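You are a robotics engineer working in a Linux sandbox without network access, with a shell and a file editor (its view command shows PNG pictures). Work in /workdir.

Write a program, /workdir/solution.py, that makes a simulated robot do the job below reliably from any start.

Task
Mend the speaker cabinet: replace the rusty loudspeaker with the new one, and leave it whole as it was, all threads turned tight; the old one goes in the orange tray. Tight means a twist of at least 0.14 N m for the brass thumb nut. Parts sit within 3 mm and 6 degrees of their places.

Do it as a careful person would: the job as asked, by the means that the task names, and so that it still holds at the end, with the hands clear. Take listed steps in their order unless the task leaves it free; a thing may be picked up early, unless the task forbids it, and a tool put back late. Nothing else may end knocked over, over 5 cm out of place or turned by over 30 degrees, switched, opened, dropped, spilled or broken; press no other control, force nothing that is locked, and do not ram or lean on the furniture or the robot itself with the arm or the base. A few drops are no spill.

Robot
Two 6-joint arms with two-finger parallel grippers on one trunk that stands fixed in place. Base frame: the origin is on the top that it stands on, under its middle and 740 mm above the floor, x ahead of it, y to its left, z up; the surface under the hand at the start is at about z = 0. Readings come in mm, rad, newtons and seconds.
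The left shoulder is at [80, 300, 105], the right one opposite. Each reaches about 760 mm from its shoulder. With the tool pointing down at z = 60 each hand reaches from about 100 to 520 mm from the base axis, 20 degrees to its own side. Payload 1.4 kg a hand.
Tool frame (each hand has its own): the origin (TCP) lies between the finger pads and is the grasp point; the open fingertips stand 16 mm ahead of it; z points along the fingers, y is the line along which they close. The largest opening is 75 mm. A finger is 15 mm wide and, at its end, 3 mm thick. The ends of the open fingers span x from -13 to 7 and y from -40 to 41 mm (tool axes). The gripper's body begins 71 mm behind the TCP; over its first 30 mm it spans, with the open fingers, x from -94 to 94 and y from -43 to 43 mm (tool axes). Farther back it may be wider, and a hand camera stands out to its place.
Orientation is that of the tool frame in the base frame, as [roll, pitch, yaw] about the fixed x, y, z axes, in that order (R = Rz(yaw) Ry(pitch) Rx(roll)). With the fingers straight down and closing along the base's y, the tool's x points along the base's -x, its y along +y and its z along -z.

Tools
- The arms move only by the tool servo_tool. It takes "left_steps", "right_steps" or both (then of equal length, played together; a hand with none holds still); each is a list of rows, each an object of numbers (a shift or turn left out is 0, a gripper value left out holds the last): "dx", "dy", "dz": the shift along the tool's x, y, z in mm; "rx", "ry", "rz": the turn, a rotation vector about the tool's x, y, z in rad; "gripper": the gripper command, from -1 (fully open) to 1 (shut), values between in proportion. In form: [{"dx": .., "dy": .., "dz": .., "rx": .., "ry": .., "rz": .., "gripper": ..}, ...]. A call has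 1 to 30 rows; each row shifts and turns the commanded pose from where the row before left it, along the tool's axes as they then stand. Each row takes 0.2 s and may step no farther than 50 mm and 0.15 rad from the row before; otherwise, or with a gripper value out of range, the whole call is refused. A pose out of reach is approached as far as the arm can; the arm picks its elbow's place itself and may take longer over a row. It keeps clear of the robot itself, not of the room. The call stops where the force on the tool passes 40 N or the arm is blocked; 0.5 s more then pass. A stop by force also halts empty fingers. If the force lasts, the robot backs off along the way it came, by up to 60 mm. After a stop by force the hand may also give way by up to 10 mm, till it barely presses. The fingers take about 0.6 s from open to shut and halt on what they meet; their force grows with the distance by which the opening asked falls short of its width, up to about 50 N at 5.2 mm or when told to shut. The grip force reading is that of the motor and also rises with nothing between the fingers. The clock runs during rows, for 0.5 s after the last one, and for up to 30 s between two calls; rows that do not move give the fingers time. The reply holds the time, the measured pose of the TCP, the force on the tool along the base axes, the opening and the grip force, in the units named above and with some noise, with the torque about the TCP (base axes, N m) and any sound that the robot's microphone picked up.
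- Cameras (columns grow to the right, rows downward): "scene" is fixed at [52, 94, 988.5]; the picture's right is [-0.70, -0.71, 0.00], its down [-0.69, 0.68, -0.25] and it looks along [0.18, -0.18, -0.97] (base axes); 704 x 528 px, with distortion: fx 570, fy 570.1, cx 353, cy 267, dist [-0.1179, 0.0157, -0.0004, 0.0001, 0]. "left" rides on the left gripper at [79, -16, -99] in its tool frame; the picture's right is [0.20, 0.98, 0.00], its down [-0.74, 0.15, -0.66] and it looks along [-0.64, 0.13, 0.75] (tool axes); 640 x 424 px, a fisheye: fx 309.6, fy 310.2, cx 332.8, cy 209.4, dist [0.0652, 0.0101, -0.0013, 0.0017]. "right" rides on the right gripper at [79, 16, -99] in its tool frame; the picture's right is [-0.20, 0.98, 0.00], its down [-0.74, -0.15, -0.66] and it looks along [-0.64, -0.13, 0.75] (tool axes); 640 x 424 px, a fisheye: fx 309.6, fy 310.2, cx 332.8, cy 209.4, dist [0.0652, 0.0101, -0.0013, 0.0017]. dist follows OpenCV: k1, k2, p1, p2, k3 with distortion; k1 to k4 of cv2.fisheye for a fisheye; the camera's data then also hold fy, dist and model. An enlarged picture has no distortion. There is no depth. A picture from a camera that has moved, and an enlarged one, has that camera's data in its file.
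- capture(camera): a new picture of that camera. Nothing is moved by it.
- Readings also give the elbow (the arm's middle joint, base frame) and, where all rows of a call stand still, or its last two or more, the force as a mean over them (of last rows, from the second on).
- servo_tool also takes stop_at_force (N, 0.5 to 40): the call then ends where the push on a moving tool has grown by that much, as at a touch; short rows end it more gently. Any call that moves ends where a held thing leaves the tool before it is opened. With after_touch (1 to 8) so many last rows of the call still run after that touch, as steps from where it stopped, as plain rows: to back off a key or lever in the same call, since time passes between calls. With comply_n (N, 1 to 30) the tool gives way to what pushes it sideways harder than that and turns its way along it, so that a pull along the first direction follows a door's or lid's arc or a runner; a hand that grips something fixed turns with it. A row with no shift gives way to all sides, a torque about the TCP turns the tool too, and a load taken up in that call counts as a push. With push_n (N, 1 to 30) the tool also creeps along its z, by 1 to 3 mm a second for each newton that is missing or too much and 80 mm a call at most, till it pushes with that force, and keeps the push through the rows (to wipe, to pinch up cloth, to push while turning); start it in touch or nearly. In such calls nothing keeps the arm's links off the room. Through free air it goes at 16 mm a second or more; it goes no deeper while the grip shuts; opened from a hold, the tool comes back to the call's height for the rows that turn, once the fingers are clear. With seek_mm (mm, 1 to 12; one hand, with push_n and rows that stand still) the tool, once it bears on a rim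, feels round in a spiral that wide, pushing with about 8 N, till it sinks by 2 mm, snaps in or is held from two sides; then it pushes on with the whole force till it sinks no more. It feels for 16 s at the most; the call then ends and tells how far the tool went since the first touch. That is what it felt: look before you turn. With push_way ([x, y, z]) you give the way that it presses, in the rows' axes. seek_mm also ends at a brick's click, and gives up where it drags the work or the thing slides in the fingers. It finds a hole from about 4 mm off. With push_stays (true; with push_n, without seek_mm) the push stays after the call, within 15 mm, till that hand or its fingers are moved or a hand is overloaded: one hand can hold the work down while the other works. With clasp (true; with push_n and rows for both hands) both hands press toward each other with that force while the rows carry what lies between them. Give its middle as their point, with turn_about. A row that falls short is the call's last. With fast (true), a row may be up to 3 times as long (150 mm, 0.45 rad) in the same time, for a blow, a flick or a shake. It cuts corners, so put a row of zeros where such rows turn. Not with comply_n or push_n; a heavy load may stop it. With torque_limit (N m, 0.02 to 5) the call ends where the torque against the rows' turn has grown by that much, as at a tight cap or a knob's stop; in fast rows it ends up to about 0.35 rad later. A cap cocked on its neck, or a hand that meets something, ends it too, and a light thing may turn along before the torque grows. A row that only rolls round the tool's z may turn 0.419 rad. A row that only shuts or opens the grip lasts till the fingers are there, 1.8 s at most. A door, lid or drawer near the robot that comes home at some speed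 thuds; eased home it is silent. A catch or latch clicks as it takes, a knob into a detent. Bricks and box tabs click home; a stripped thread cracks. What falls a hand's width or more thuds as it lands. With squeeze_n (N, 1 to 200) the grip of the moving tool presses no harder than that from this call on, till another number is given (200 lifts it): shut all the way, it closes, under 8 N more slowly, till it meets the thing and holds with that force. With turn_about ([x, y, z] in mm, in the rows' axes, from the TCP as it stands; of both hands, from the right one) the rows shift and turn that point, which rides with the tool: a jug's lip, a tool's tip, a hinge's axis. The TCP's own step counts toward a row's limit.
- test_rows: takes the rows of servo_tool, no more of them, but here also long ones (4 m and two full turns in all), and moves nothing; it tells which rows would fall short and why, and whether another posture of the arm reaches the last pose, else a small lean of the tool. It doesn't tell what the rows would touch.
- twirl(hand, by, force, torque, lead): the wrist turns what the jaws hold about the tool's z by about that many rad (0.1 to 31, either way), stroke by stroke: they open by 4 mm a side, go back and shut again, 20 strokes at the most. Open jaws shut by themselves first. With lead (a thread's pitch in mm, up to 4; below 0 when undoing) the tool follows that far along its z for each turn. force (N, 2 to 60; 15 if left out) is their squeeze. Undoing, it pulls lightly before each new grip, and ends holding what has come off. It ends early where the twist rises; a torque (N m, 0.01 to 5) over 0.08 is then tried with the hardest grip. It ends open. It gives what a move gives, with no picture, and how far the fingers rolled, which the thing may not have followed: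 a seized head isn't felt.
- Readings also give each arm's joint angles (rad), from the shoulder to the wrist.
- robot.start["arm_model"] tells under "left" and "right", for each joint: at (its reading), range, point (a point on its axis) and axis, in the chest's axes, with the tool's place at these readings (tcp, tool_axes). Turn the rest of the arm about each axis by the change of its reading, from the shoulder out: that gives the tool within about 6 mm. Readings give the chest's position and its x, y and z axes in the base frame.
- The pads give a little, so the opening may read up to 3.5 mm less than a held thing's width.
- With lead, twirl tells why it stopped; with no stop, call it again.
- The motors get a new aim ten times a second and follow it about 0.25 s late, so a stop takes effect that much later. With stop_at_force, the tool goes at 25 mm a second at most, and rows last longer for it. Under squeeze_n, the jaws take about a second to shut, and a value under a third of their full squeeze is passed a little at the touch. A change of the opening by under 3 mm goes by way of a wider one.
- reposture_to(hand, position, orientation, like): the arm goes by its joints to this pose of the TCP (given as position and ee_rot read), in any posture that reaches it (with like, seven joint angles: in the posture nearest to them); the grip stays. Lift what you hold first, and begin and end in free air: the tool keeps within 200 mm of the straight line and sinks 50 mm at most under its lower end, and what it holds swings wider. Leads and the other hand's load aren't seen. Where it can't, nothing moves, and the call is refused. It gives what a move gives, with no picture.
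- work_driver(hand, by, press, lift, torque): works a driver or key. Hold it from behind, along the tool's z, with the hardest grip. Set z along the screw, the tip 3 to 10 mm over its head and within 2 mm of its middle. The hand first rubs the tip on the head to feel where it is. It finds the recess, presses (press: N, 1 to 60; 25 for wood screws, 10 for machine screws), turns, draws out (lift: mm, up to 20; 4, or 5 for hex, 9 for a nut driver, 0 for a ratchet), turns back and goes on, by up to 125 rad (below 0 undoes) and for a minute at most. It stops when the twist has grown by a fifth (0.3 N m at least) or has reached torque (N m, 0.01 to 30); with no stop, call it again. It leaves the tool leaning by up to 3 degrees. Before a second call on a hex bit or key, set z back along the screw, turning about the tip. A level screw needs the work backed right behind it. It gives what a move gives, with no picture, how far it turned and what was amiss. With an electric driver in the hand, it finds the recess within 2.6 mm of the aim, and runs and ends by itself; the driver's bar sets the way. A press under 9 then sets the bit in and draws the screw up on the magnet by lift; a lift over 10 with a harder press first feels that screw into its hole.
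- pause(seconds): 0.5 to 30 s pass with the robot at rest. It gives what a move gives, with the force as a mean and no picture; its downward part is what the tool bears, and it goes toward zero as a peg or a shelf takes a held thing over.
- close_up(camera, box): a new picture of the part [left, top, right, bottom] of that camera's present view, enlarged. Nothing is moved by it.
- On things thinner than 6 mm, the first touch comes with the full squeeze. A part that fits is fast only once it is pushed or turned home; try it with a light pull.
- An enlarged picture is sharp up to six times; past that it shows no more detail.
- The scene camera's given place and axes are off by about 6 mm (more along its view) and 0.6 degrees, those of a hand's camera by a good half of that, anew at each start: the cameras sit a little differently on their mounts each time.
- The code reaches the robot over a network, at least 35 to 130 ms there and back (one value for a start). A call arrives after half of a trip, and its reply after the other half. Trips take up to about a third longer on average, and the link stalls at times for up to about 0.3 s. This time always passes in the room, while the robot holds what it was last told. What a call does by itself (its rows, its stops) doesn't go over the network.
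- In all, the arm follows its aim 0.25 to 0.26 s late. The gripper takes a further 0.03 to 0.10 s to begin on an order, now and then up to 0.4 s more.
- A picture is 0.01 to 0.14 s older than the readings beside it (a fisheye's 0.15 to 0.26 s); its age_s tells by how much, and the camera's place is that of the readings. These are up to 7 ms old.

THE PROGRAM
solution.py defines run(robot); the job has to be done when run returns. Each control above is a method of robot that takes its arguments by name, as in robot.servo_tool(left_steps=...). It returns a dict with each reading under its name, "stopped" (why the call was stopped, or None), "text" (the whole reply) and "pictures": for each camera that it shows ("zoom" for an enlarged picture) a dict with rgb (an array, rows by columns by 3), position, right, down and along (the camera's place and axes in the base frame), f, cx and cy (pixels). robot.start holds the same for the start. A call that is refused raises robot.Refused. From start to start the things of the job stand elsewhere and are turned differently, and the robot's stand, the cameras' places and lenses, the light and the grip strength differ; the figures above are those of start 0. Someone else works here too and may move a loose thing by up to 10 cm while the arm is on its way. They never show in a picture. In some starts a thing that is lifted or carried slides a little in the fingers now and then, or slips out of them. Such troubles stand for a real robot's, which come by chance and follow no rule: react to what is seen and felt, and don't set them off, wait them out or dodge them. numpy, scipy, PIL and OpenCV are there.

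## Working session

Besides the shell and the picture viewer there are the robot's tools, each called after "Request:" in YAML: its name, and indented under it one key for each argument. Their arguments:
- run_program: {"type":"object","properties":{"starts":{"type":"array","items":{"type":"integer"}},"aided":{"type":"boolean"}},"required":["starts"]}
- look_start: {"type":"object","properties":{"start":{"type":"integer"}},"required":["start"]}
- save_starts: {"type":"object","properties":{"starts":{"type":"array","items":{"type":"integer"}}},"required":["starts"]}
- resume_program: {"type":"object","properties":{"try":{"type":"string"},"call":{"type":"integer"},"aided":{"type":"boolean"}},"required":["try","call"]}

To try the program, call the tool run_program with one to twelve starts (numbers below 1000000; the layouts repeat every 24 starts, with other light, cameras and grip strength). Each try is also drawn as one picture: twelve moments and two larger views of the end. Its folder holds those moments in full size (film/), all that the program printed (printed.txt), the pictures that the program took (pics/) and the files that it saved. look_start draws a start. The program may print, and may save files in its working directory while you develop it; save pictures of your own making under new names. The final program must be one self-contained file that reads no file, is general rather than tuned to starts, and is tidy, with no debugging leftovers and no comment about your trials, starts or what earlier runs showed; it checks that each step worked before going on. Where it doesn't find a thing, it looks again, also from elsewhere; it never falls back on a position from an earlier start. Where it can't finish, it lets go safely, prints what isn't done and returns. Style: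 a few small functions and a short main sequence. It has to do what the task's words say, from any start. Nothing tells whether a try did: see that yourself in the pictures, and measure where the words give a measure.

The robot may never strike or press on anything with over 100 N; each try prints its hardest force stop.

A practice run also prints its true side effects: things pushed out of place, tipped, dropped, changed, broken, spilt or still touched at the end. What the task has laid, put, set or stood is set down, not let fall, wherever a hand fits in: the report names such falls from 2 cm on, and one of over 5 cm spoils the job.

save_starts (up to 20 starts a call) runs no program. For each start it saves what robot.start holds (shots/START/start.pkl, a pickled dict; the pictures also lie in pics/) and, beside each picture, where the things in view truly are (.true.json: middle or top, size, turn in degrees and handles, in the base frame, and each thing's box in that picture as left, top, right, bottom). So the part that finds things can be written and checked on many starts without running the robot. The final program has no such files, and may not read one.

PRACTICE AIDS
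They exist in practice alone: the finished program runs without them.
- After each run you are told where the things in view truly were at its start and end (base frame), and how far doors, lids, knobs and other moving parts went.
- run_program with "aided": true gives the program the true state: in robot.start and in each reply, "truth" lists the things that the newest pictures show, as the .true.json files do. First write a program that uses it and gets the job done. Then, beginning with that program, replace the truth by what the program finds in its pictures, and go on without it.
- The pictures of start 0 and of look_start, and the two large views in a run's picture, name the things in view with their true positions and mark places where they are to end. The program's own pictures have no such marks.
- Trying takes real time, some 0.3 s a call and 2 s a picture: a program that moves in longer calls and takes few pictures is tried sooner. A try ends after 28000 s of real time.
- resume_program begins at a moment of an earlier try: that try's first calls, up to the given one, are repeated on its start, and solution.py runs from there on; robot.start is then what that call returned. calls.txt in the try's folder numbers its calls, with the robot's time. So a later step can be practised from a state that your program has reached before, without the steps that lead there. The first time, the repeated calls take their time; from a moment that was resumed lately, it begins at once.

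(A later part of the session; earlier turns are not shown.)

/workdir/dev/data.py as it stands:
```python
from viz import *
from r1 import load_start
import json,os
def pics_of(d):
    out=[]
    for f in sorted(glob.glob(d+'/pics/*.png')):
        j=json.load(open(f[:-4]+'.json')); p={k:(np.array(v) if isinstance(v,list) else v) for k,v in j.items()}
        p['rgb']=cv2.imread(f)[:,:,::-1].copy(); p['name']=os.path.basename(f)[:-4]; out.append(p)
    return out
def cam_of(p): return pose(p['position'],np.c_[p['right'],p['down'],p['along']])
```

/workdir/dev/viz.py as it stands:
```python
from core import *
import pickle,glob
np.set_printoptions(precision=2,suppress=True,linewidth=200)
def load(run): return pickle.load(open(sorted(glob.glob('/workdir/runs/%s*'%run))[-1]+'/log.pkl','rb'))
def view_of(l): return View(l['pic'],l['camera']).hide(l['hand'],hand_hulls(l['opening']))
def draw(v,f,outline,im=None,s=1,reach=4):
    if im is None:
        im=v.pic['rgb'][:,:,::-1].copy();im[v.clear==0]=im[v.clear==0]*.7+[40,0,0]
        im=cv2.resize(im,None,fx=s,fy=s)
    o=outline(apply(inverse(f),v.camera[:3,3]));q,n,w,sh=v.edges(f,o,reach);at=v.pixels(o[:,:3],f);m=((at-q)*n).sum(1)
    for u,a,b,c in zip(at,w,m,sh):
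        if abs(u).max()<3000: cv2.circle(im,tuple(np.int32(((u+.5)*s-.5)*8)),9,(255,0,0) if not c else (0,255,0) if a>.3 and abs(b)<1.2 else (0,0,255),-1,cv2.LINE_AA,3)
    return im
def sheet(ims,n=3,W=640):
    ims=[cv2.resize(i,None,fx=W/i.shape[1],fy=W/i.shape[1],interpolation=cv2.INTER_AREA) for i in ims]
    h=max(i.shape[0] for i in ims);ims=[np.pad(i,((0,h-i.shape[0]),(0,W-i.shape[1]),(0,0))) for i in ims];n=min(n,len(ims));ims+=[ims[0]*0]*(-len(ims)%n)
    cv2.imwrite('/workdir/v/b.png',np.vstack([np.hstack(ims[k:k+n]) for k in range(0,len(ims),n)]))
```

```bash
cd /workdir/dev; cat job.py
```

```text
# ---------------------------------------------------------------- things

@dataclass(eq=False)
class Thing:
    name: str
    outline: Callable
    half: tuple             # its footprint is a box of these half sides,
    radius: float           # widened all round by this
    height: float
    yaws: np.ndarray        # the turns, and
    cell: float             # the grid, on which it is searched for
    sure: float             # the fit score at which it counts as seen
    contact: float = 0      # the pads take it at this height,
    depth: float = 0        # this far ahead of the TCP
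    width: float = 0
    pose: np.ndarray = None

    def distance(self, points):
        local = apply(inverse(self.pose), points)[..., :2]
        return np.linalg.norm(np.maximum(abs(local) - self.half, 0), axis=-1) - self.radius

    def covers(self, frame):
        return self.pose is not None and bool(self.distance(frame[:3, 3]) <= 0)

    def hull(self):
        rim = circle((0, 0, 0), 1, BRIGHT, 16)[:, :3]
        rim = (self.radius + 2) * rim + np.sign(rim) * (*self.half, 0)
        return np.vstack([rim, rim + self.height * UP])

    def grasps(self, lean):
        yaws = (0, np.pi) if any(self.half) else np.arange(16) * np.pi / 8
        return [hanging(self.contact * UP, yaw, lean) @ pose((0, 0, -self.depth)) for yaw in yaws]


@dataclass
class Place:
    base: Thing             # what the place belongs to; None for the table
    poses: list             # equally good poses in the base's frame
    entry: float            # the height over them at which a thing is still clear
    aim: float              # how well it must be lined up there
    within: float           # how near it must end

    def frame(self):
        return np.eye(4) if self.base is None else self.base.pose


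def turned(place, count):
    return [flat(place, 2 * np.pi * k / count) for k in range(count)]


def level(frame, height=None):
    return flat((*frame[:2, 3], frame[2, 3] if height is None else height), yaw_of(frame))


FLOOR, BAR_SEAT, NUT_SEAT, THREAD_END, TRAY_FLOOR = 12.1, 49.3, 58.2, 63.2, 4.0
STUDS = (-60.0, 60.0)
CLEAR = 84.0
MIDDLE = np.array([250.0, -250.0])
SURVEY = [((250, -330, 160), -0.4, 0.1), ((200, -230, 165), 0.5, 0.05), ((290, -250, 155), 0.1, 0.3)]
ROUND = [((-30, -40, 150), -0.4, 0.1), ((-30, 40, 155), 0.3, 0.25), ((0, 30, 115), 0.8, 0),
         ((0, -20, 115), 1.4, 0), ((0, 0, 115), -1.1, 0), ((20, -30, 110), 0, 0)]


# ---------------------------------------------------------------- looking about

class Bench:
    """What is known of the table and the things on it, and how the hand gets about among them."""

    def __init__(self, robot):
        self.arm = Arm(robot)
        self.cabinet = Thing("cabinet", cabinet_outline, (105, 75), 0, 71, np.arange(0, 6.28, 0.075), 4, 0.5)
        self.tray = Thing("tray", tray_outline, (64, 80), 0, 25, np.arange(0, 3.14, 0.08), 4, 0.65)
        self.bar = Thing("clamp bar", bar_outline, (71, 10), 0, 9, np.arange(0, 3.14, 0.06), 2, 0.55, 6, 11.5, 20)
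        self.nuts = [Thing("thumb nut", nut_outline, (0, 0), 11, 13, np.zeros(1), 1.5, 0.6, 8.4, 9.1, 21.5) for _ in STUDS]
        self.rusty = Thing("rusty loudspeaker", speaker_outline, (0, 0), 46, 38, np.zeros(1), 2.5, 0.42, 28.5, 8.5, 43.5)
        self.new = Thing("new loudspeaker", new_speaker_outline, (0, 0), 46, 38, np.zeros(1), 2.5, 0.45, 28.5, 8.5, 43.5)
        self.things = [self.cabinet, self.tray, self.bar, self.rusty, self.new, *self.nuts]
        self.held = self.hold = self.green = None
        self.side = 0.0
        self.bare, self.wall = np.zeros(TABLE.shape[:2], bool), -np.inf

    def others(self, thing=None):
        return [t for t in self.things if t.pose is not None and t is not thing and t is not self.held]

    def floor(self, frame):
        return FLOOR if self.cabinet.covers(frame) else TRAY_FLOOR if self.tray.covers(frame) else 0.0

    def view(self):
        view = self.arm.view(self.arm.picture(), self.arm.joints())
        return view.hide(self.arm.hand() @ self.hold, [self.held.hull()]) if self.held else view

    def map_table(self, view):
        """Note the bare table in a view; returns the cells in view that aren't bare."""
        tint, shown = view.tints()
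        bare = shown & (abs(tint - self.green) < (0.075, 0.12)).all(-1)
        self.bare |= cv2.morphologyEx(np.uint8(bare), cv2.MORPH_OPEN, np.ones((3, 3))) > 0
        self.wall = TABLE[0, self.bare.sum(0) >= 8, 1].min(initial=MIDDLE[1])
        return shown & ~bare

    def shift(self, thing, frame):
        """Give a thing a new pose; what lies in it goes along."""
        if thing in (self.cabinet, self.tray):
            for part in [t for t in self.others(thing) if thing.covers(t.pose)]:
                part.pose = frame @ inverse(thing.pose) @ part.pose
        thing.pose = frame

    def possible(self, thing, frame):
        """Whether a sighting can be this thing rather than one whose place is known."""
        holder = thing in (self.cabinet, self.tray)
        for other in self.others(thing):
            alike = other.radius == thing.radius and other.half == thing.half
            if other.covers(frame) and (alike or other is self.cabinet and (holder or frame[2, 3] < FLOOR / 2)):
                return False
        return frame[2, 3] < 8 or self.cabinet.covers(frame)

    def spot(self, thing, view, span=130):
        """Whether the thing shows in the view, where it was or round about; it then gets its pose."""
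        def fitted(guess):
            rise, tilt = (2.5, 0.02) if thing is self.cabinet else (0.1 if thing in self.nuts else 1.0, 0.004)
            doubt = [5, 5, rise, tilt, tilt, 0.05 if any(thing.half) else 1e-4]
            frame, score = fit([view], guess, thing.outline, doubt, 14 if thing.cell > 2 else 9)
            elsewhere = np.linalg.norm(gap(last, frame)[:2]) > 15
            return frame, (score - 0.13 * elsewhere) * self.possible(thing, frame)

        last = flat((*self.arm.hand()[:2, 3], 0)) if thing.pose is None else thing.pose
        rest = self.rest(thing, last)
        frame, score = fitted(level(last, rest))
        if score < thing.sure + 0.12 and span:
            for height in {rest, 0.0, FLOOR if thing.width else 0.0}:
                found = view.candidates(thing.outline, level(last, height)[:3, 3], span, yaw_of(last) + thing.yaws, thing.cell)
                frame, score = max([(frame, score)] + [fitted(guess) for guess, merit in found if merit > 0.55], key=lambda r: r[1])
        if score < thing.sure:
            return False
        if thing is self.new:
            frame = frame @ flat((0, 0, 0), view.spoke_turn(frame))
        if thing in (self.bar, self.tray) and np.cos(yaw_of(frame) - yaw_of(last)) < 0:
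            frame = frame @ flat((0, 0, 0), np.pi)
        self.shift(thing, frame)
        return True

    def rest(self, thing, frame):
        """The height at which a thing near this pose would rest."""
        if thing in (self.cabinet, self.tray):
            return 0.0
        levels = [self.floor(frame)] + [BAR_SEAT, NUT_SEAT, THREAD_END] * self.cabinet.covers(frame)
        return min(levels, key=lambda height: abs(height - frame[2, 3]))

    def see(self, thing):
        """Look at a thing from here; returns how far it has moved."""
        before = thing.pose
        if not self.spot(thing, self.view()):
            raise Upset("the %s isn't where it was" % thing.name)
        return np.linalg.norm(gap(before, thing.pose)[:2])

    def lookouts(self, thing):
        """Hand poses to look for a thing from: over its last place, round that, then over the whole table."""
        spots = [(self.arm.pivots[0, :2] + reach * np.array([np.cos(b), np.sin(b)]), 150, yaw)
                 for reach, yaw in ((230, 0), (170, 1.2), (330, 0), (170, -1.2)) for b in (-0.4, -1, 0.3, 0.9)]
        if thing.pose is not None:
            shifts = ((0, 0), (-70, 70), (-70, -70), (60, 70), (60, -70))
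            spots = [(thing.pose[:2, 3] + shift, 140 if any(shift) else 115, -self.side) for shift in shifts] + spots
        for place, height, yaw in spots:
            for pull in np.arange(0, 1, 0.1):
                at = place + pull * (MIDDLE - place)
                target = hanging((*at, height), self.arm.bearing(at) + yaw, 0.1)
                if self.room(target, 75) > 8:
                    yield target
                    break

    def find(self, thing):
        """Look for a thing until it is seen at rest from above."""
        self.arm.grip(75)
        for _ in range(5):
            before = thing.pose
            for count, target in enumerate(self.lookouts(thing)):
                self.travel(target)
                view = self.view()
                self.map_table(view)
                if thing is not self.cabinet and self.cabinet.distance(target[:3, 3]) < 20:
                    self.spot(self.cabinet, view, 0)
                if self.spot(thing, view, 260 if count or before is None else 150):
                    break
            else:
                break
            if before is not None and np.linalg.norm(gap(before, thing.pose)[:2]) < 15:
                return
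        raise Trouble("the %s wasn't found" % thing.name)

    def room(self, hand, opening, thing=None):
        """How far, in mm, a hand pose keeps from the joints' ends, the wall, the robot and the things."""
        arm = self.arm
        joints = arm.solve(hand, arm.true_at)
        if joints is None:
            return -100.0
        body = [(-94, y, z) for y in (-43, 43) for z in (-71, -101)] + [(96, 16, -99), (79, 33, -99), (79, -1, -99), (83, 16, -82)]
        for side in (-1, 1):
            body += [(x, side * (opening / 2 + y), z) for x, y, z in ((6, 4, TIP), (-5, 4, TIP), (-26, 5, -5), (8, 9, -20), (10, 21, -71))]
        points = np.vstack([apply(hand, body), apply(hand @ inverse(arm.read_at(joints)) @ arm.chain(joints)[3], arm.wrist)])
        gaps = [300 * arm.slack(joints), points[:, 1].min() - self.wall, np.hypot(*points[:, :2].T).min() - 50,
                np.maximum(np.hypot(*(points[:, :2] - arm.pivots[0, :2]).T) - 55, points[:, 2] - 160).min()]
        if not self.cabinet.covers(hand):
            gaps += [np.maximum(t.distance(points), points[:, 2] - t.height - t.pose[2, 3]).min() for t in self.others(thing) if not t.covers(hand)]
        return min(*gaps, 25) - 2 * abs(joints[5] - self.side)

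    def go(self, poses, **options):
        stopped = self.arm.follow(poses, **options)
        if self.held and self.arm.opening() < self.held.width - 6:
            lost, self.held = self.held, None
            frame = self.arm.hand() @ self.hold
            if np.linalg.norm(gap(lost.pose, frame)[:2]) > 10:
                lost.pose = level(frame, self.floor(frame))
            raise Upset("the %s slipped out of the fingers" % lost.name)
        return stopped

    def move(self, target, stride=25.0, **options):
        return self.go(between(self.arm.hand(), target, stride), **options)

    def clear(self, hand):
        """The pose straight above at which the hand and its load pass over everything."""
        lowest = apply(hand @ self.hold, self.held.hull())[:, 2].min() if self.held else hand[2, 3] - TIP - 2
        return raised(hand, max(CLEAR - lowest, 0))

    def travel(self, target):
        """Go up, round the base and down to a pose at a clear height."""
        arm, target = self.arm, self.clear(target)
        start = self.clear(arm.hand())
        lead = max((1, 0.4, 2.5), key=lambda lead: min(10, *(self.room(p, arm.opening()) for p in arm.arc(start, target, 60, 0.5, lead))))
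        if self.go(between(arm.hand(), start, 15) + arm.arc(start, target, lead=lead) + [target]):
            raise Upset("the arm was stopped on its way")

    def survey(self):
        """Learn how the hand camera sits and how the arm errs, with the cabinet as the gauge; map the table."""
        arm, cabinet, shots, zooms = self.arm, self.cabinet, [], []
        for stand in SURVEY:
            self.travel(hanging(*stand))
            shots.append((arm.picture(), arm.joints()))
            zooms.append(View(arm.picture([220, 120, 460, 300]), arm.mount))
        hand, _ = search([View(pic, arm.mount) for pic, _ in shots], np.eye(4), finger_outline, [4, 4, 4, 0.004, 0.004, 0.004], 14, 4)
        hand, score = fit(zooms, hand, finger_outline, [2, 2, 2, 0.002, 0.002, 0.002], 6)
        if score < 0.5:
            raise Upset("the fingers don't show clearly")
        arm.mount = inverse(hand) @ arm.mount
        found = [fit([view], guess, cabinet_outline, [15, 15, 15, 0.06, 0.06, 0.08], 20) for view in (arm.view(*shot) for shot in shots)
                 for guess, _ in view.candidates(cabinet_outline, np.r_[MIDDLE + (60, 0), 0], 240, cabinet.yaws, cabinet.cell)[:2]]
        frame, score = max(found, key=lambda result: result[1])
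        if score < 0.45:
            raise Upset("the cabinet doesn't show")
        centre, sightings = level(frame, 0)[:3, 3], []
        far = np.clip((np.hypot(*(centre - arm.pivots[0])[:2]) - 280) / 500, 0, 0.25)
        for shift, yaw, lean in ROUND:
            self.travel(hanging(centre + shift, arm.bearing(centre) + yaw, lean + far))
            shots.append((arm.picture(), arm.joints()))
            view = arm.view(*shots[-1])
            seen, score = max((search([view], guess, cabinet_outline, [15, 15, 15, 0.06, 0.06, 0.08], 28, 10)
                               for guess in (frame, frame @ flat((0, 0, 0), np.pi))[:1 if sightings else 2]), key=lambda result: result[1])
            if score > 0.55:
                frame = seen
                sightings.append((arm.joints(), inverse(seen) @ arm.hand()))
        if len(sightings) < 5:
            raise Upset("the cabinet doesn't show clearly")
        frame, miss = arm.calibrate(sightings, frame)
        if miss > 3:
            raise Upset("the sightings of the cabinet disagree")
        cabinet.pose, self.rusty.pose, self.bar.pose = frame, raised(frame, FLOOR), raised(frame, BAR_SEAT)
        for nut, x in zip(self.nuts, STUDS):
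            nut.pose = frame @ flat((x, 0, NUT_SEAT))
        views = [arm.view(*shot) for shot in shots]
        tint = np.vstack([tint[shown] for tint, shown in (view.tints() for view in views[:3])])
        self.green = np.median(tint[tint[:, 0] >= np.percentile(tint[:, 0], 80)], 0)
        for view in views:
            self.map_table(view)
        self.find(self.new)
        self.find(self.tray)

    def parking(self, thing):
        """A free place on the table, near the cabinet and within easy reach."""
        free = cv2.morphologyEx(np.uint8(self.bare), cv2.MORPH_CLOSE, np.ones((3, 3))) > 0
        for other in self.others(thing):
            free &= other.distance(TABLE) > 0
        clearance = CELL * cv2.distanceTransform(np.pad(np.uint8(free), 1), cv2.DIST_L2, 5)[1:-1, 1:-1]
        reach = np.hypot(*np.moveaxis(TABLE[..., :2] - self.arm.pivots[0, :2], -1, 0))
        cost = 0.04 * np.hypot(*np.moveaxis(TABLE[..., :2] - self.cabinet.pose[:2, 3], -1, 0)) + 0.4 * np.maximum(abs(reach - 260) - 85, 0)
        cost += np.maximum(self.wall + 125 - TABLE[..., 1], 0) + np.maximum(170 - np.hypot(TABLE[..., 0], TABLE[..., 1]), 0)
        options = []
        for yaw in yaw_of(self.cabinet.pose) + np.array([0, -0.5, 0.5, -1, 1, 1.57] if any(thing.half) else [0]):
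            spine = np.outer(np.linspace(-1, 1, 7), (np.cos(yaw), np.sin(yaw))) * thing.half[0] / CELL
            least = np.min([np.roll(clearance, np.int32(np.round(step)), (0, 1)) for step in spine], 0) - thing.radius - thing.half[1]
            merit = np.where(least > 12, np.minimum(least, 38) - cost, -np.inf)
            options.append((merit.max(), flat(TABLE[np.unravel_index(merit.argmax(), merit.shape)], yaw)))
        merit, frame = max(options, key=lambda option: option[0])
        if merit < -60:
            raise Trouble("there is no free place for the %s" % thing.name)
        return Place(None, [frame @ turn for turn in turned((0, 0, 0), 1 if any(thing.half) else 8)], 8, 2.5, 15)


# ---------------------------------------------------------------- handling

def line_up(bench, anchor, relative, within):
    """Bring the hand to a pose in a thing's frame, moving and looking in turn."""
    for _ in range(8):
        bench.move(level(anchor.pose) @ relative, 10)
        if bench.see(anchor) > 6:
            raise Upset("the %s has moved" % anchor.name)
        miss = gap(bench.arm.hand(), level(anchor.pose) @ relative)
        if np.linalg.norm(miss[:3] * (1, 1, 0.5)) < within:
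            return
    if np.linalg.norm(miss[:3]) > within + 2:
        raise Upset("the hand doesn't get to the %s" % anchor.name)


def choose_grasp(bench, thing, place):
    """The grasp with the most room, both where the thing is and where it goes."""
    def room(hand):
        return min(bench.room(hand, thing.width + 16, thing), bench.room(bench.clear(hand), thing.width + 16) + 10)

    plans = []
    for lean in (0, 0.1, 0.2, 0.3, 0.42, 0.55):
        rooms = [(room(level(thing.pose) @ grasp), grasp) for grasp in thing.grasps(lean)]
        for here, grasp in sorted(rooms, key=lambda pair: -pair[0])[:2]:
            there = max(room(place.frame() @ goal @ grasp) for goal in place.poses)
            plans.append((min(here, there, 15) + 0.01 * here - 15 * lean, grasp))
        if max(merit for merit, _ in plans) > 13 - 15 * lean:
            break
    merit, grasp = max(plans, key=lambda plan: plan[0])
    if merit < -15:
        raise Trouble("there is no room to take the %s" % thing.name)
    return grasp


def pick(bench, thing, grasp):
    arm = bench.arm
    arm.grip(thing.width + 18)
    bench.travel(level(thing.pose) @ grasp)
    if bench.see(thing) > 10:
        raise Upset("the %s has moved" % thing.name)
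    line_up(bench, thing, raised(grasp, thing.height + 7), 2)
    line_up(bench, thing, grasp, 1)
    hold = inverse(arm.hand()) @ level(thing.pose)
    arm.grip(0, squeeze_n=45)
    if abs(arm.opening() - thing.width + 0.5) > 3:
        raise Upset("the %s isn't well between the fingers" % thing.name)
    bench.held, bench.hold = thing, pose((0, -hold[1, 3] - thing.contact * hold[1, 2], 0)) @ hold
    start, inside = arm.hand(), bench.cabinet.covers(thing.pose)
    seated = inverse(bench.cabinet.pose) @ start
    for rise in (9, 27):
        stuck = bench.move(raised(start, rise), 3, stop_at_force=16)
        if inside:
            bench.see(bench.cabinet)
        if stuck or gap(bench.cabinet.pose @ seated, arm.hand())[2] < rise - 5.5:
            lower(bench, start)
            let_go(bench)
            raise Upset("the %s doesn't come up" % thing.name)


def check_hold(bench):
    """Look how the thing sits in the fingers; returns how far it has slid."""
    arm, thing, hand = bench.arm, bench.held, bench.arm.hand()
    outline = thing.outline(apply(inverse(bench.hold), arm.mount[:3, 3]))[:, :3]
    pixels = project(arm.robot.start["pictures"]["right"], apply(inverse(arm.mount) @ bench.hold, outline))
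    box = np.clip(np.r_[pixels.min(0) - 65, pixels.max(0) + 65], 0, (640, 424) * 2)
    view = arm.view(arm.picture(box), arm.joints())
    axes = inverse(bench.hold) @ pose((0, 0, thing.depth))
    best, most = None, 0
    for x, z, tilt in [(0, 0, 0), (0, 4, 0), (4, 0, 0), (-4, 0, 0), (0, 0, 0.15), (0, 0, -0.15), (0, 8, 0), (0, 0, 0.35), (0, 0, -0.35)]:
        guess = hand @ bench.hold @ axes @ pose((x, 0, z), (0, tilt, 0)) @ inverse(axes)
        frame, score = fit([view], guess, thing.outline, [3, 0.3, 3, 0.003, 0.06, 0.006], 20, axes)
        if score > most:
            best, most = inverse(hand) @ frame, score
        if most > thing.sure + 0.15:
            break
    if most < thing.sure - 0.1:
        raise Upset("the %s doesn't show in the fingers" % thing.name)
    before, bench.hold = bench.hold, best
    return np.linalg.norm(gap(before, best)[:3])


def lower(bench, target):
    """Go down toward a pose in small steps until the load is taken off the hand."""
    arm, pushes = bench.arm, []
    for height in np.arange(arm.hand()[2, 3] - target[2, 3] - 3, -10, -3):
        bench.move(raised(target, height), 2.5)
        pushes.append(arm.push())
        if arm.hand()[2, 3] - target[2, 3] - height > 5.5 or pushes[-1] > min(np.median(pushes), 2) + 6.5:
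            return


def let_go(bench):
    arm, thing = bench.arm, bench.held
    thing.pose, bench.held = level(arm.hand() @ bench.hold), None
    arm.move(raised(arm.hand(), 1))
    arm.grip(thing.width + 14)
    arm.move(raised(arm.hand(), thing.height + 10), 8)


def put(bench, place):
    """Carry the held thing to a place and set it down there."""
    arm, thing = bench.arm, bench.held
    bench.move(bench.clear(arm.hand()), 10)
    check_hold(bench)
    goal = max(place.poses, key=lambda goal: bench.room(place.frame() @ goal @ inverse(bench.hold), thing.width + 14))
    bench.travel(place.frame() @ goal @ inverse(bench.hold))
    if place.base is None:
        thing.pose = goal
        taken = bench.map_table(bench.view()) & (thing.distance(TABLE) < 10)
        if taken.sum() > 12:
            bench.bare &= thing.distance(TABLE) > 10
            raise Upset("the place for the %s is taken" % thing.name)
    elif bench.see(place.base) > 10:
        bench.travel(place.frame() @ goal @ inverse(bench.hold))
    for x, y in [(0, 0), (0, 0), (1.2, 0), (-1.2, 0), (0, 1.2), (0, -1.2)]:
        check_hold(bench)
        relative = goal @ pose((x, y, 0)) @ inverse(bench.hold)
        if place.base is None:
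            bench.move(raised(relative, place.entry + 6), 15)
        else:
            line_up(bench, place.base, raised(relative, max(place.entry, 76 - goal[2, 3]) + 3), 2)
            line_up(bench, place.base, raised(relative, place.entry), place.aim)
        lower(bench, level(place.frame()) @ relative)
        if place.base is not None:
            bench.see(place.base)
        if gap(place.frame() @ relative, arm.hand())[2] < min(place.within, 6):
            return let_go(bench)
        bench.move(raised(arm.hand(), place.entry + 3), 5)
    raise Upset("the %s doesn't go into its place" % thing.name)


def arrived(thing, place):
    miss = gap(level(place.frame()) @ place.poses[0], thing.pose)
    return np.linalg.norm(miss[:2]) < place.within and miss[2] < 5


def bring(bench, thing, place):
    """Take a thing to a place and see that it is there."""
    if bench.held is not thing:
        bench.find(thing)
        if arrived(thing, place):
            return
        pick(bench, thing, choose_grasp(bench, thing, place))
    put(bench, place)
    if place.base is not None:
        bench.see(place.base)
    bench.see(thing)
    if not arrived(thing, place):
        raise Upset("the %s hasn't stayed in its place" % thing.name)


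def park(bench, thing):
    bring(bench, thing, bench.parking(thing))


# ---------------------------------------------------------------- the thumb nuts

PITCH, SWEEP = 0.8, 1.4


def on_stud(bench, x, height, angle):
    """The hand's pose, in the cabinet's frame, for a nut at this height; `angle` counts from the arm's bearing."""
    frame = bench.cabinet.pose
    return hanging((x, 0, height + 17.5), bench.arm.bearing(apply(frame, (x, 0, 0))) - yaw_of(frame) + angle)


def nut_height(bench, nut, x):
    """See the cabinet and the nut on its stud; returns how high the nut stands."""
    view = bench.view()
    if not bench.spot(bench.cabinet, view):
        raise Upset("the cabinet isn't where it was")
    frame = bench.cabinet.pose
    guess = frame @ flat((x, 0, (inverse(frame) @ nut.pose)[2, 3]))
    found, score = fit([view], guess, nut_outline, [0.6, 0.6, 3, 0.003, 0.003, 1e-4], 9)
    if score < nut.sure - 0.1:
        raise Upset("the thumb nut doesn't show on its stud")
    nut.pose = found
    return (inverse(frame) @ found)[2, 3]


def take_nut(bench, nut, x, angle, squeeze):
    """Swing the open hand round to an angle and grip the nut there; returns the nut's height."""
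    arm, cabinet = bench.arm, bench.cabinet
    height = (inverse(cabinet.pose) @ nut.pose)[2, 3]
    arm.grip(34)
    if np.linalg.norm(gap(arm.hand(), nut.pose)[:3]) > 22:
        bench.travel(cabinet.pose @ on_stud(bench, x, height, angle))
        line_up(bench, cabinet, on_stud(bench, x, height + 22, angle), 1.5)
    target = level(cabinet.pose) @ on_stud(bench, x, height, angle)
    arm.follow(arm.arc(arm.hand(), target, 8, 0.35), fast=True)
    height = nut_height(bench, nut, x)
    for _ in range(4):
        target = level(cabinet.pose) @ on_stud(bench, x, height, angle)
        if np.linalg.norm(gap(arm.hand(), target)[:3] * (1, 1, 0.6)) < 0.9:
            break
        arm.move(target)
    arm.grip(0, squeeze_n=squeeze)
    if abs(arm.opening() - nut.width + 0.5) > 3:
        raise Upset("the thumb nut isn't well between the fingers")
    return height


def stroke(bench, x, start, end, rise, **options):
    arm, frame = bench.arm, level(bench.cabinet.pose)
    height = (inverse(frame) @ arm.hand())[2, 3] - 17.5
    return arm.follow(arm.arc(frame @ on_stud(bench, x, height, start), frame @ on_stud(bench, x, height + rise, end), 8, 0.28), fast=True, **options)


def unscrew(bench, nut, x):
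    """Turn a nut up to the thread's end, and some strokes more."""
    for count in range(max(round((THREAD_END - nut.pose[2, 3]) / PITCH * np.pi / SWEEP) + 3, 6)):
        take_nut(bench, nut, x, -SWEEP, 50 if count % 4 == 0 else 30)
        stroke(bench, x, -SWEEP, SWEEP, 2.5)
    bench.arm.grip(34)


def tighten(bench, nut, x, drag):
    """Turn on slowly, reading the twist; returns the most that the nut bore beyond the wrist's own drag."""
    arm, twists = bench.arm, [0, 0]
    take_nut(bench, nut, x, SWEEP, 50)
    frame = level(bench.cabinet.pose)
    height = (inverse(frame) @ arm.hand())[2, 3] - 17.5
    for angle in SWEEP - 0.05 * np.arange(1, 26):
        arm.move(frame @ on_stud(bench, x, height, angle))
        twists.append(arm.twist() - drag)
        if np.mean(twists[-3:]) > 0.24:
            break
    return np.convolve(twists, np.ones(3) / 3).max()


def screw_down(bench, nut, x):
    heights, drags = [], [0.07]
    while len(heights) < 13 or len(heights) < 30 and np.mean(heights[-3:]) < np.mean(heights[:3]) - 1.2:
        heights.append(take_nut(bench, nut, x, SWEEP, 30))
        if not stroke(bench, x, SWEEP, -SWEEP, -1.5, torque_limit=0.12):
            drags.append(bench.arm.twist())
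        elif (heights[-1] < NUT_SEAT + 2.5 or len(heights) > 13) and tighten(bench, nut, x, np.median(drags)) > 0.19:
            bench.arm.grip(34)
            return
    park(bench, nut)
    raise Upset("a thumb nut doesn't run down its thread")


def stud(bench, x):
    return Place(bench.cabinet, turned((x, 0, THREAD_END), 8), 10.5, 0.5, 4)


def take_off(bench, nut, x):
    if bench.held is not nut:
        bench.find(nut)
        if arrived(nut, stud(bench, x)):
            unscrew(bench, nut, x)
    park(bench, nut)


def put_on(bench, nut, x):
    bring(bench, nut, stud(bench, x))
    screw_down(bench, nut, x)


# ---------------------------------------------------------------- the job

def persist(bench, step, *args):
    """Do a step, beginning it again after each upset."""
    for attempt, side in enumerate((0, 0, 0.8, -0.8, 0.4, -0.4, 1.2, -1.2)):
        bench.side = side
        try:
            if bench.held and attempt % 3 == 0:
                park(bench, bench.held)
            return step(bench, *args)
        except Upset as upset:
            print("Starting over:", upset)
            if not bench.held:
                bench.arm.grip(max(bench.arm.opening() + 14, 60))
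    raise Trouble("it failed again and again")


def withdraw(bench):
    if bench.held:
        persist(bench, park, bench.held)
    bench.arm.grip(75)
    bench.travel(hanging((*MIDDLE, 150), 0, 0.1))


def run(robot):
    bench = Bench(robot)
    cabinet, nuts = bench.cabinet, list(zip(bench.nuts, STUDS))
    steps = [("look the table over", Bench.survey),
             *[("take off a thumb nut", take_off, *pair) for pair in nuts],
             ("take off the clamp bar", park, bench.bar),
             ("put the rusty loudspeaker in the tray", bring, bench.rusty, Place(bench.tray, turned(TRAY_FLOOR * UP, 8), 10, 2.5, 14)),
             ("seat the new loudspeaker", bring, bench.new, Place(cabinet, turned(FLOOR * UP, 6), 9, 0.8, 2.5)),
             ("put the clamp bar on", bring, bench.bar, Place(cabinet, turned(BAR_SEAT * UP, 1), 24.5, 0.6, 2.5)),
             *[("screw a thumb nut tight", put_on, *pair) for pair in nuts]]
    try:
        while steps:
            persist(bench, *steps[0][1:])
            steps.pop(0)
    except (Trouble, robot.Refused) as trouble:
        print("Stopped: %s. Not done: %s." % (trouble, "; ".join(step[0] for step in steps)))
    withdraw(bench)
```

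```bash
cd /workdir/dev; cat hook.py mk off.py logs.py fv.py o8.py
```

```text
# ================================================================ DEV ONLY
import pickle, sys, time, functools, traceback
np.set_printoptions(precision=2, suppress=True, linewidth=220)
OUT = open('trace.txt', 'w'); LOG = []; STATE = {}; DEPTH = [0]; NPIC = [0]
def say(*a):
    r = STATE['bench'].arm.reply if 'bench' in STATE else {'t': 0}
    print('%6.1f %4d' % (r['t'], STATE.get('n', 0)), ' ' * DEPTH[0], *a, file=OUT, flush=True)
def short(a):
    if isinstance(a, Thing): return a.name.split()[0 if 'loud' in a.name else -1]
    if isinstance(a, (float, np.floating)): return round(float(a), 2)
    if isinstance(a, (int, str, bool)) or a is None: return a
    if isinstance(a, np.ndarray) and a.shape == (4, 4): return np.round(np.r_[a[:3, 3], np.degrees(yaw_of(a))], 1)
    if isinstance(a, Place): return 'Place%s' % short(a.poses[0])
    return ''
def traced(f, enter=True, extra=None):
    @functools.wraps(f)
    def g(*a, **k):
        if enter: say('>', f.__name__, *[short(x) for x in a[1:]])
        DEPTH[0] += 1
        try: r = f(*a, **k)
        except Exception as e:
            DEPTH[0] -= 1; say('!', f.__name__, e); raise
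        DEPTH[0] -= 1
        if extra or not enter: say('<', f.__name__, *[short(x) for x in a[1:]], '=', short(r), extra(*a, r=r, **k) if extra else '')
        return r
    return g
def true_of(thing):
    T = [t for t in STATE.get('truth', []) if thing.name in t['name'] and 'centre' in t]
    if not T or thing.pose is None: return ''
    t = min(T, key=lambda t: np.hypot(*(thing.pose[:2, 3] - t['centre'][:2])))
    return 'true %s %s tilt %s' % (t['centre'], t['yaw'], t['tilt'])
_fit = fit; FITS = []
def fit(views, guess, outline, *a, **k):
    f, s = _fit(views, guess, outline, *a, **k); FITS.append((outline.__name__, f, s))
    if len(views) == 1 and 'id' in views[0].pic: LOG.append(dict(id=views[0].pic['id'], camera=views[0].camera, hand=views[0].camera @ inverse(STATE['bench'].arm.mount), opening=STATE['bench'].arm.opening(), outline=outline.__name__, guess=guess, frame=f, score=s))
    return f, s
def scores():
    s = [round(float(f[2]), 2) for f in FITS]; FITS.clear(); return s[:12]
def force(b): r = b.arm.reply; return 'F %s Mz %s w %s %s' % (r['right_force'], r['right_moment'][2], r['right_gripper_width'], (r['stopped'] or '')[:70])
class Spy:
    def __init__(self, robot): self.r = robot; self.start = robot.start; self.Refused = robot.Refused
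    def __getattr__(self, n):
        def call(**k):
            r = getattr(self.r, n)(**k); STATE['n'] = STATE.get('n', 0) + 1
            if 'truth' in r and r['truth']: STATE['truth'] = r['truth']
            for p in r.get('pictures', {}).values(): p['id'] = STATE['n']
            if n == 'servo_tool':
                extra = [l for l in r['text'].split('\n') if not l.startswith(('left', 'right_', 'chest', 't:', 'right joints allow', 'stops so far'))]
                if extra and 'torque grew' not in extra[0]: say('*', extra, r['right_force'])
                STATE['fmax'] = max(STATE.get('fmax', 0), np.linalg.norm(r['right_force']))
            return r
        return call
_init = Bench.__init__
def init(self, robot): _init(self, robot); STATE['bench'] = self
Bench.__init__ = init
Bench.spot = traced(Bench.spot, False, lambda b, t, *a, r: '%s %s %s' % (scores(), short(t.pose), true_of(t)))
Bench.find = traced(Bench.find); Bench.survey = traced(Bench.survey, True, lambda b, r: 'wall %s green %s' % (b.wall, b.green))
Bench.travel = traced(Bench.travel, False, lambda b, t, r: '%s %s' % (gap(b.arm.hand(), b.clear(t))[:3], max(scores(), default='') if b.green is None else ''))
Arm.calibrate = traced(Arm.calibrate, False, lambda a, *x, r: '%s %s %s miss %.2f mount %s %s' % (np.degrees(a.errors[:6]), a.errors[6:9], short(r[0]), r[1], a.mount[:3, 3] - MOUNT_PLACE, scores()))
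Bench.parking = traced(Bench.parking, False)
line_up = traced(line_up, False, lambda b, an, rel, w, r: gap(b.arm.hand(), level(an.pose) @ rel) * [1, 1, 1, 57, 57, 57])
choose_grasp = traced(choose_grasp, False, lambda b, t, p, r: 'lean %.2f room %.0f' % (np.arccos(-r[2, 2]), b.room(level(t.pose) @ r, t.width + 16, t)))
check_hold = traced(check_hold, False, lambda b, r: '%s %s tilt %s' % (scores(), b.hold[:3, 3], np.degrees(b.hold[:2, 2])))
pick = traced(pick, True, lambda b, *a, r: force(b)); put = traced(put); let_go = traced(let_go)
_lower = lower
def lower(bench, target):
    L = []; m = bench.move
    def mv(t, *a, **k): m(t, *a, **k); L.append('%s%s' % (np.round(gap(target, bench.arm.hand())[:3], 1), bench.arm.push()))
    bench.move = mv
    try: _lower(bench, target)
    finally: del bench.move; say('lower', *L)
take_nut = traced(take_nut, False, lambda b, n, x, a, s, r: '%s %s %s %s' % (scores(), (inverse(b.cabinet.pose) @ b.arm.hand())[:3, 3], short(b.cabinet.pose), true_of(n)))
stroke = traced(stroke, False, lambda b, *a, r, **k: force(b))
_tighten = tighten
def tighten(bench, nut, x, drag):
    L = []; t = bench.arm.twist
    bench.arm.twist = lambda: (L.append(t()), L[-1])[1]
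    try: return _tighten(bench, nut, x, drag)
    finally: del bench.arm.twist; say('tighten', drag, L)
_persist = persist
def persist(bench, step, *a):
    say('=====', step.__name__, *[short(x) for x in a]); SNAP.append((STATE.get('n', 0), step.__name__, snapshot(bench)))
    return _persist(bench, step, *a)
SNAP = []
def snapshot(b): return dict(errors=b.arm.errors, mount=b.arm.mount, poses=[t.pose for t in b.things], bare=b.bare.copy(), wall=b.wall, green=b.green)
_spot = Bench.spot
def spot(self, thing, view, *a):
    quiet = sys._getframe(1).f_code.co_name == 'nut_height'
    return (_spot.__wrapped__ if quiet else _spot)(self, thing, view, *a)
Bench.spot = spot
_run = run
def run(robot):
    t0 = time.time()
    try: _run(Spy(robot))
    except Exception: say(traceback.format_exc()); print(traceback.format_exc()[-600:])
    finally:
        say('end fmax', STATE.get('fmax'), 'real', round(time.time() - t0), 'cpu', round(time.process_time()))
        pickle.dump((LOG, SNAP), open('fits.pkl', 'wb'))
#!/bin/bash
cd /workdir/dev; cat "$@" > ../solution.py; python3 -m py_compile ../solution.py
import pickle,glob,numpy as np
from r1 import load_start
exec(open('/workdir/dev/core.py').read()+open('/workdir/dev/job.py').read())
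np.set_printoptions(precision=1,suppress=True,linewidth=200)
def bench_at(run,start,step):
    LOG,SNAP=pickle.load(open(f'/workdir/runs/{run}_start{start}/fits.pkl','rb'))
    r,T=load_start(start%24); b=Bench(r); s=SNAP[step][2]
    b.arm.errors,b.arm.mount,b.bare,b.wall,b.green=s['errors'],s['mount'],s['bare'],s['wall'],s['green']
    for t,p in zip(b.things,s['poses']): t.pose=p
    return b
from off import *
import os,json,cv2
class Run:
    def __init__(s,d):
        s.d=d; s.LOG,s.SNAP=pickle.load(open(d+'/fits.pkl','rb'))
        s.FILES=sorted(glob.glob(d+'/pics/*.png'),key=lambda f:int(os.path.basename(f).split('_')[0]))[3:]
        s.CALLS=[int(l.split()[0]) for l in open(d+'/calls.txt') if 'capture' in l or 'close_up' in l]; s.last=(None,None)
    def pic(s,i):
        if s.last[0]==i: return s.last[1]
        f=s.FILES[s.CALLS.index(i)]; j=json.load(open(f[:-4]+'.json')); p={k:(np.array(v) if isinstance(v,list) else v) for k,v in j.items()}
        p['rgb']=cv2.imread(f)[:,:,::-1].copy(); s.last=(i,p); return p
    def view(s,l): return View(s.pic(l['id']),l['camera']).hide(l['hand'],hand_hulls(l['opening']))
"""fv.py RUN id[:k],id[:k] [W] [crop] : overlay logged fits"""
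import sys
from data import *
d=sorted(glob.glob('/workdir/runs/%s*'%sys.argv[1]))[0]
LOG,SNAP=pickle.load(open(d+'/fits.pkl','rb'))
FILES=sorted(glob.glob(d+'/pics/*.png'),key=lambda f:int(os.path.basename(f).split('_')[0]))[3:]
CALLS=[int(l.split()[0]) for l in open(d+'/calls.txt') if 'capture' in l or 'close_up' in l]
def pic_of(d,i):
    f=FILES[CALLS.index(i)]; j=json.load(open(f[:-4]+'.json')); p={k:(np.array(v) if isinstance(v,list) else v) for k,v in j.items()}
    p['rgb']=cv2.imread(f)[:,:,::-1].copy(); return p
ims=[]
for a in sys.argv[2].split(','):
    i=int(a.split(':')[0]); i=max(c for c in CALLS if c<=i); L=[l for l in LOG if l['id']==i]
    if not L: ims.append(pic_of(d,i)['rgb'][:,:,::-1]); continue
    l=L[int(a.split(':')[1])] if ':' in a else max(L,key=lambda l:l['score'])
    v=View(pic_of(d,i),l['camera']).hide(l['hand'],hand_hulls(l['opening'])); o=globals()[l['outline']]
    print(i,[(x['outline'][:3],round(x['score'],2),x['frame'][:3,3].round(1).tolist()) for x in L][:6])
    if len(sys.argv)>4:
        im=draw(v,l['frame'],o,s=4); c=np.int32(v.pixels(np.array([[0,0,6.]]),l['frame'])[0]*4); r=int(sys.argv[4])*4
        im=np.pad(im,((r,r),(r,r),(0,0)))[c[1]:c[1]+2*r,c[0]:c[0]+2*r].copy()
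    else: im=draw(v,l['frame'],o)
    cv2.putText(im,a,(5,18),0,.6,(255,255,0),1); ims.append(im)
W=int(sys.argv[3]) if len(sys.argv)>3 else 640
sheet(ims,max(1,1920//W),W)
from logs import *
import time
b0=bench_at('023',15,5)
for s in range(24):
    r,T=load_start(s); b=Bench(r); c=T['speaker cabinet']; b.arm.reply=dict(b.arm.reply,right_gripper_width=75)
    b.cabinet.pose=flat((*c['centre'][:2],0),np.radians(c['yaw'])); b.tray.pose=flat((*T['orange tray']['top'][:2],0),np.pi/2); n=T['new loudspeaker']
    b.wall={97:-440,-3:-540,-103:-640,-153:-690}[int(b.tray.pose[1,3])]
    out=[]
    for yaw in (0,.5):
        b.new.pose=flat((*n['centre'][:2],0),yaw); P=Place(b.cabinet, turned(FLOOR * UP, 6), 9, 0.8, 2.5)
        g=choose_grasp(b,b.new,P); h=b.new.pose@g; out.append((round(np.degrees(wrap(yaw_of(h)-np.pi-b.arm.bearing(h[:,3])))),round(float(np.arccos(-g[2,2])),2),round(b.room(h,59.5,b.new)),round(max(b.room(b.cabinet.pose@p@g,59.5) for p in P.poses))))
    b.rusty.pose=raised(b.cabinet.pose,FLOOR); P=Place(b.tray, turned(TRAY_FLOOR * UP, 8), 10, 2.5, 14); g=choose_grasp(b,b.rusty,P)
    out.append((round(float(np.arccos(-g[2,2])),2),round(max(b.room(b.tray.pose@p@g,59.5) for p in P.poses))))
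    out.append([round(min(b.room(b.cabinet.pose@on_stud(b,x,63,a),34) for a in np.linspace(-1.4,1.4,9))) for x in STUDS])
    print(s,out,next(b.lookouts(b.new))[:2,3]-b.new.pose[:2,3])
```

```bash
cd /workdir; ls runs | tail -20; ls runs/024_start20; cat runs/024_start20/printed.txt | head -30; sed -n 150,175p runs/024_start20/calls.txt | cut -c1-200; cat dev/data.py | head -60; cat dev/r1.py
```

```text
023_start1
023_start15
023_start2
023_start22
023_start3
023_start4
023_start5
023_start7
024_start11
024_start13
024_start15
024_start16
024_start19
024_start20
024_start23
024_start3
024_start4
024_start6
024_start8
024_start9
calls.txt
film
film.png
fits.pkl
pics
printed.txt
solution.py
trace.txt
Starting over: the thumb nut slipped out of the fingers
Starting over: the thumb nut has moved
Starting over: the thumb nut isn't where it was
Starting over: the hand doesn't get to the thumb nut
Starting over: the thumb nut isn't where it was
Starting over: the hand doesn't get to the thumb nut
Starting over: the hand doesn't get to the thumb nut
Starting over: the hand doesn't get to the thumb nut
Stopped: it failed again and again. Not done: take off a thumb nut; take off a thumb nut; take off the clamp bar; put the rusty loudspeaker in the tray; seat the new loudspeaker; put the clamp bar on; screw a thumb nut tight; screw a thumb nut tight.
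150 213.5 s capture
151 214.8 s servo_tool
152 214.9 s capture
153 215.8 s servo_tool
154 215.9 s capture
155 217.5 s servo_tool
156 218.8 s servo_tool
157 218.9 s capture
158 220.9 s servo_tool
159 221.0 s capture
160 221.9 s servo_tool
161 222.0 s close_up
162 227.9 s servo_tool
163 229.3 s servo_tool
164 230.6 s servo_tool
165 235.1 s servo_tool
166 235.2 s capture
167 236.7 s servo_tool
168 236.8 s capture
169 237.9 s servo_tool
170 239.2 s servo_tool
171 239.3 s capture
172 241.9 s servo_tool
173 243.1 s servo_tool
174 243.2 s capture
175 245.3 s servo_tool
from viz import *
from r1 import load_start
import json,os
def pics_of(d):
    out=[]
    for f in sorted(glob.glob(d+'/pics/*.png')):
        j=json.load(open(f[:-4]+'.json')); p={k:(np.array(v) if isinstance(v,list) else v) for k,v in j.items()}
        p['rgb']=cv2.imread(f)[:,:,::-1].copy(); p['name']=os.path.basename(f)[:-4]; out.append(p)
    return out
def cam_of(p): return pose(p['position'],np.c_[p['right'],p['down'],p['along']])
from viz import *
import json
class R: pass
def load_start(s):
    r=R(); r.start=pickle.load(open(f'/workdir/shots/{s}/start.pkl','rb'))
    T={}
    for f in glob.glob(f'/workdir/shots/{s}/pics/*.true.json'):
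        for x in json.load(open(f))['things']: T.setdefault(x['name'],x)
    return r,T
if __name__=='__main__':
    r,T=load_start(0); arm=Arm(r); print(arm.limits, arm.pivots)
    for lean in (0,.1,.2,.3,.45):
        out=[]
        for z in (20,45,70,90,110,130,160):
            rr=[q for q in range(60,620,4) if arm.slack(hanging((60+q,-300,z),0,lean))>0.03]
            out.append((z,min(rr),max(rr)) if rr else None)
        print(lean,out)
    for s in range(24):
        r,T=load_start(s); arm=Arm(r)
        c=T['speaker cabinet']; cab=flat((*c['centre'][:2],0),np.radians(c['yaw'])); line_=f"{s} j1 {arm.pivots[0,:2]} cab {c['centre'][:2]} {c['yaw']} "
        for x in (-60,60):
            p=apply(cab,(x,0,0)); o=p[:2]-arm.pivots[0,:2]; b=np.arctan2(o[1],o[0]); line_+=f"| r {np.hypot(*o):.0f} "
            for z in (76,93):
                ok=[a for a in np.arange(-2,2.01,.1) if arm.slack(hanging((*p[:2],z),b+a))>0.02]
                line_+=f"{min(ok):.1f}..{max(ok):.1f} " if ok else 'none '
        t=T.get('orange tray',{}).get('top'); n=T.get('new loudspeaker',{}).get('centre')
        print(line_,'tray',t,'new',n)
```

```bash
cd /workdir/dev; python3 fv.py 024_start19 498,502,506,512 960; grep -n " 50[0-9] \| 49[0-9] \| 51[0-9] " ../runs/024_start19/trace.txt | cut -c1-260
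```

```text
492 [('cab', np.float64(0.91), [272.9, -290.9, -0.1])]
502 [('cab', np.float64(0.82), [273.8, -287.3, -0.6])]
506 [('cab', np.float64(0.69), [273.3, -287.0, 0.3])]
511 [('cab', np.float64(0.9), [273.3, -292.6, 0.3]), ('bar', np.float64(0.84), [272.6, -293.5, 49.8])]
272: 626.9  490    < spot cabinet  = True [0.92] [ 273.1 -291.8   -0.2  -92.7] true [272.0, -292.0, 36.0] -93.0 tilt 0
273: 627.9  492    < spot cabinet  = True [0.91] [ 272.9 -290.9   -0.1  -92.5] true [272.0, -292.0, 36.0] -93.0 tilt 0
274: 627.9  492   < line_up cabinet [ 0.6 -0.  89.9  0.2] 0.6 = None [-0.06  0.55 -0.02 -0.08  0.08  0.01]
275: 637.4  501   lower [ 0.  -0.3 21.9]0.2 [ 0.2 -0.3 18.5]1.2 [ 0.9  0.6 14.7]0.2 [ 0.4  0.3 13.3]0.1 [-0.3  0.7  9.3]0.2 [-0.  -0.3  7.5]0.5 [-0.1  0.3  3.2]1.0 [-0.  -0.5  0.5]1.8 [ 0.1 -0.8 -0.6]9.7
276: 637.4  502   < spot cabinet  = True [0.82] [ 273.8 -287.3   -0.6  -92.6] true [272.0, -292.0, 36.0] -93.0 tilt 0
277: 637.4  502   > let_go
278: 641.7  506  < spot cabinet  = True [0.69] [ 273.3 -287.     0.3  -92.6] true [272.0, -292.0, 36.0] -93.0 tilt 0
279: 641.7  507  < spot bar  = True [0.86] [ 272.8 -291.9   50.   -92.5] true [272.0, -292.0, 54.0] -93.0 tilt 0
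280: 643.3  508  > find bar
281: 648.2  510   < travel [ 272.8 -291.9  115.  -177.8] = None [ 0.44 -1.13 -0.07] 
282: 648.2  511   < spot cabinet  0 = True [0.9] [ 273.3 -292.6    0.3  -92.7] true [272.0, -292.0, 36.0] -93.0 tilt 0
283: 648.2  511   < spot bar  150 = True [0.84] [ 272.6 -293.5   49.8  -92.6] true [272.0, -292.0, 54.0] -93.0 tilt 0
284: 648.2  511  ===== put_on nut -60.0
285: 648.2  511  > find nut
286: 651.9  513   < travel [ 270.8 -447.4  115.   145.1] = None [2.04 0.47 0.23] 
287: 651.9  514   < spot nut  150 = True [1.0] [ 271.4 -446.7   -0.   177.3] true [270.0, -446.0, 7.0] 11.0 tilt 0
288: 651.9  514  < choose_grasp nut Place[-60.    0.   63.2   0. ] = [ -0.   -0.   17.5 -90. ] lean 0.00 room 23
289: 651.9  514  > pick nut [ -0.   -0.   17.5 -90. ]
290: 656.6  516   < travel [ 271.4 -446.7   17.5   87.3] = None [-0.04  0.68 -1.15] 
291: 656.6  517   < spot nut  = True [1.0] [ 269.8 -446.6   -0.   177.3] true [270.0, -446.0, 7.0] 11.0 tilt 0
292: 658.8  519    < spot nut  = True [1.0] [ 270.7 -446.9   -0.   177.3] true [270.0, -446.0, 7.0] 11.0 tilt 0
293: 658.8  519   < line_up nut [ -0.   -0.   37.5 -90. ] 2 = None [ 0.68 -1.64 -1.49  0.03  0.02  0.22]
```

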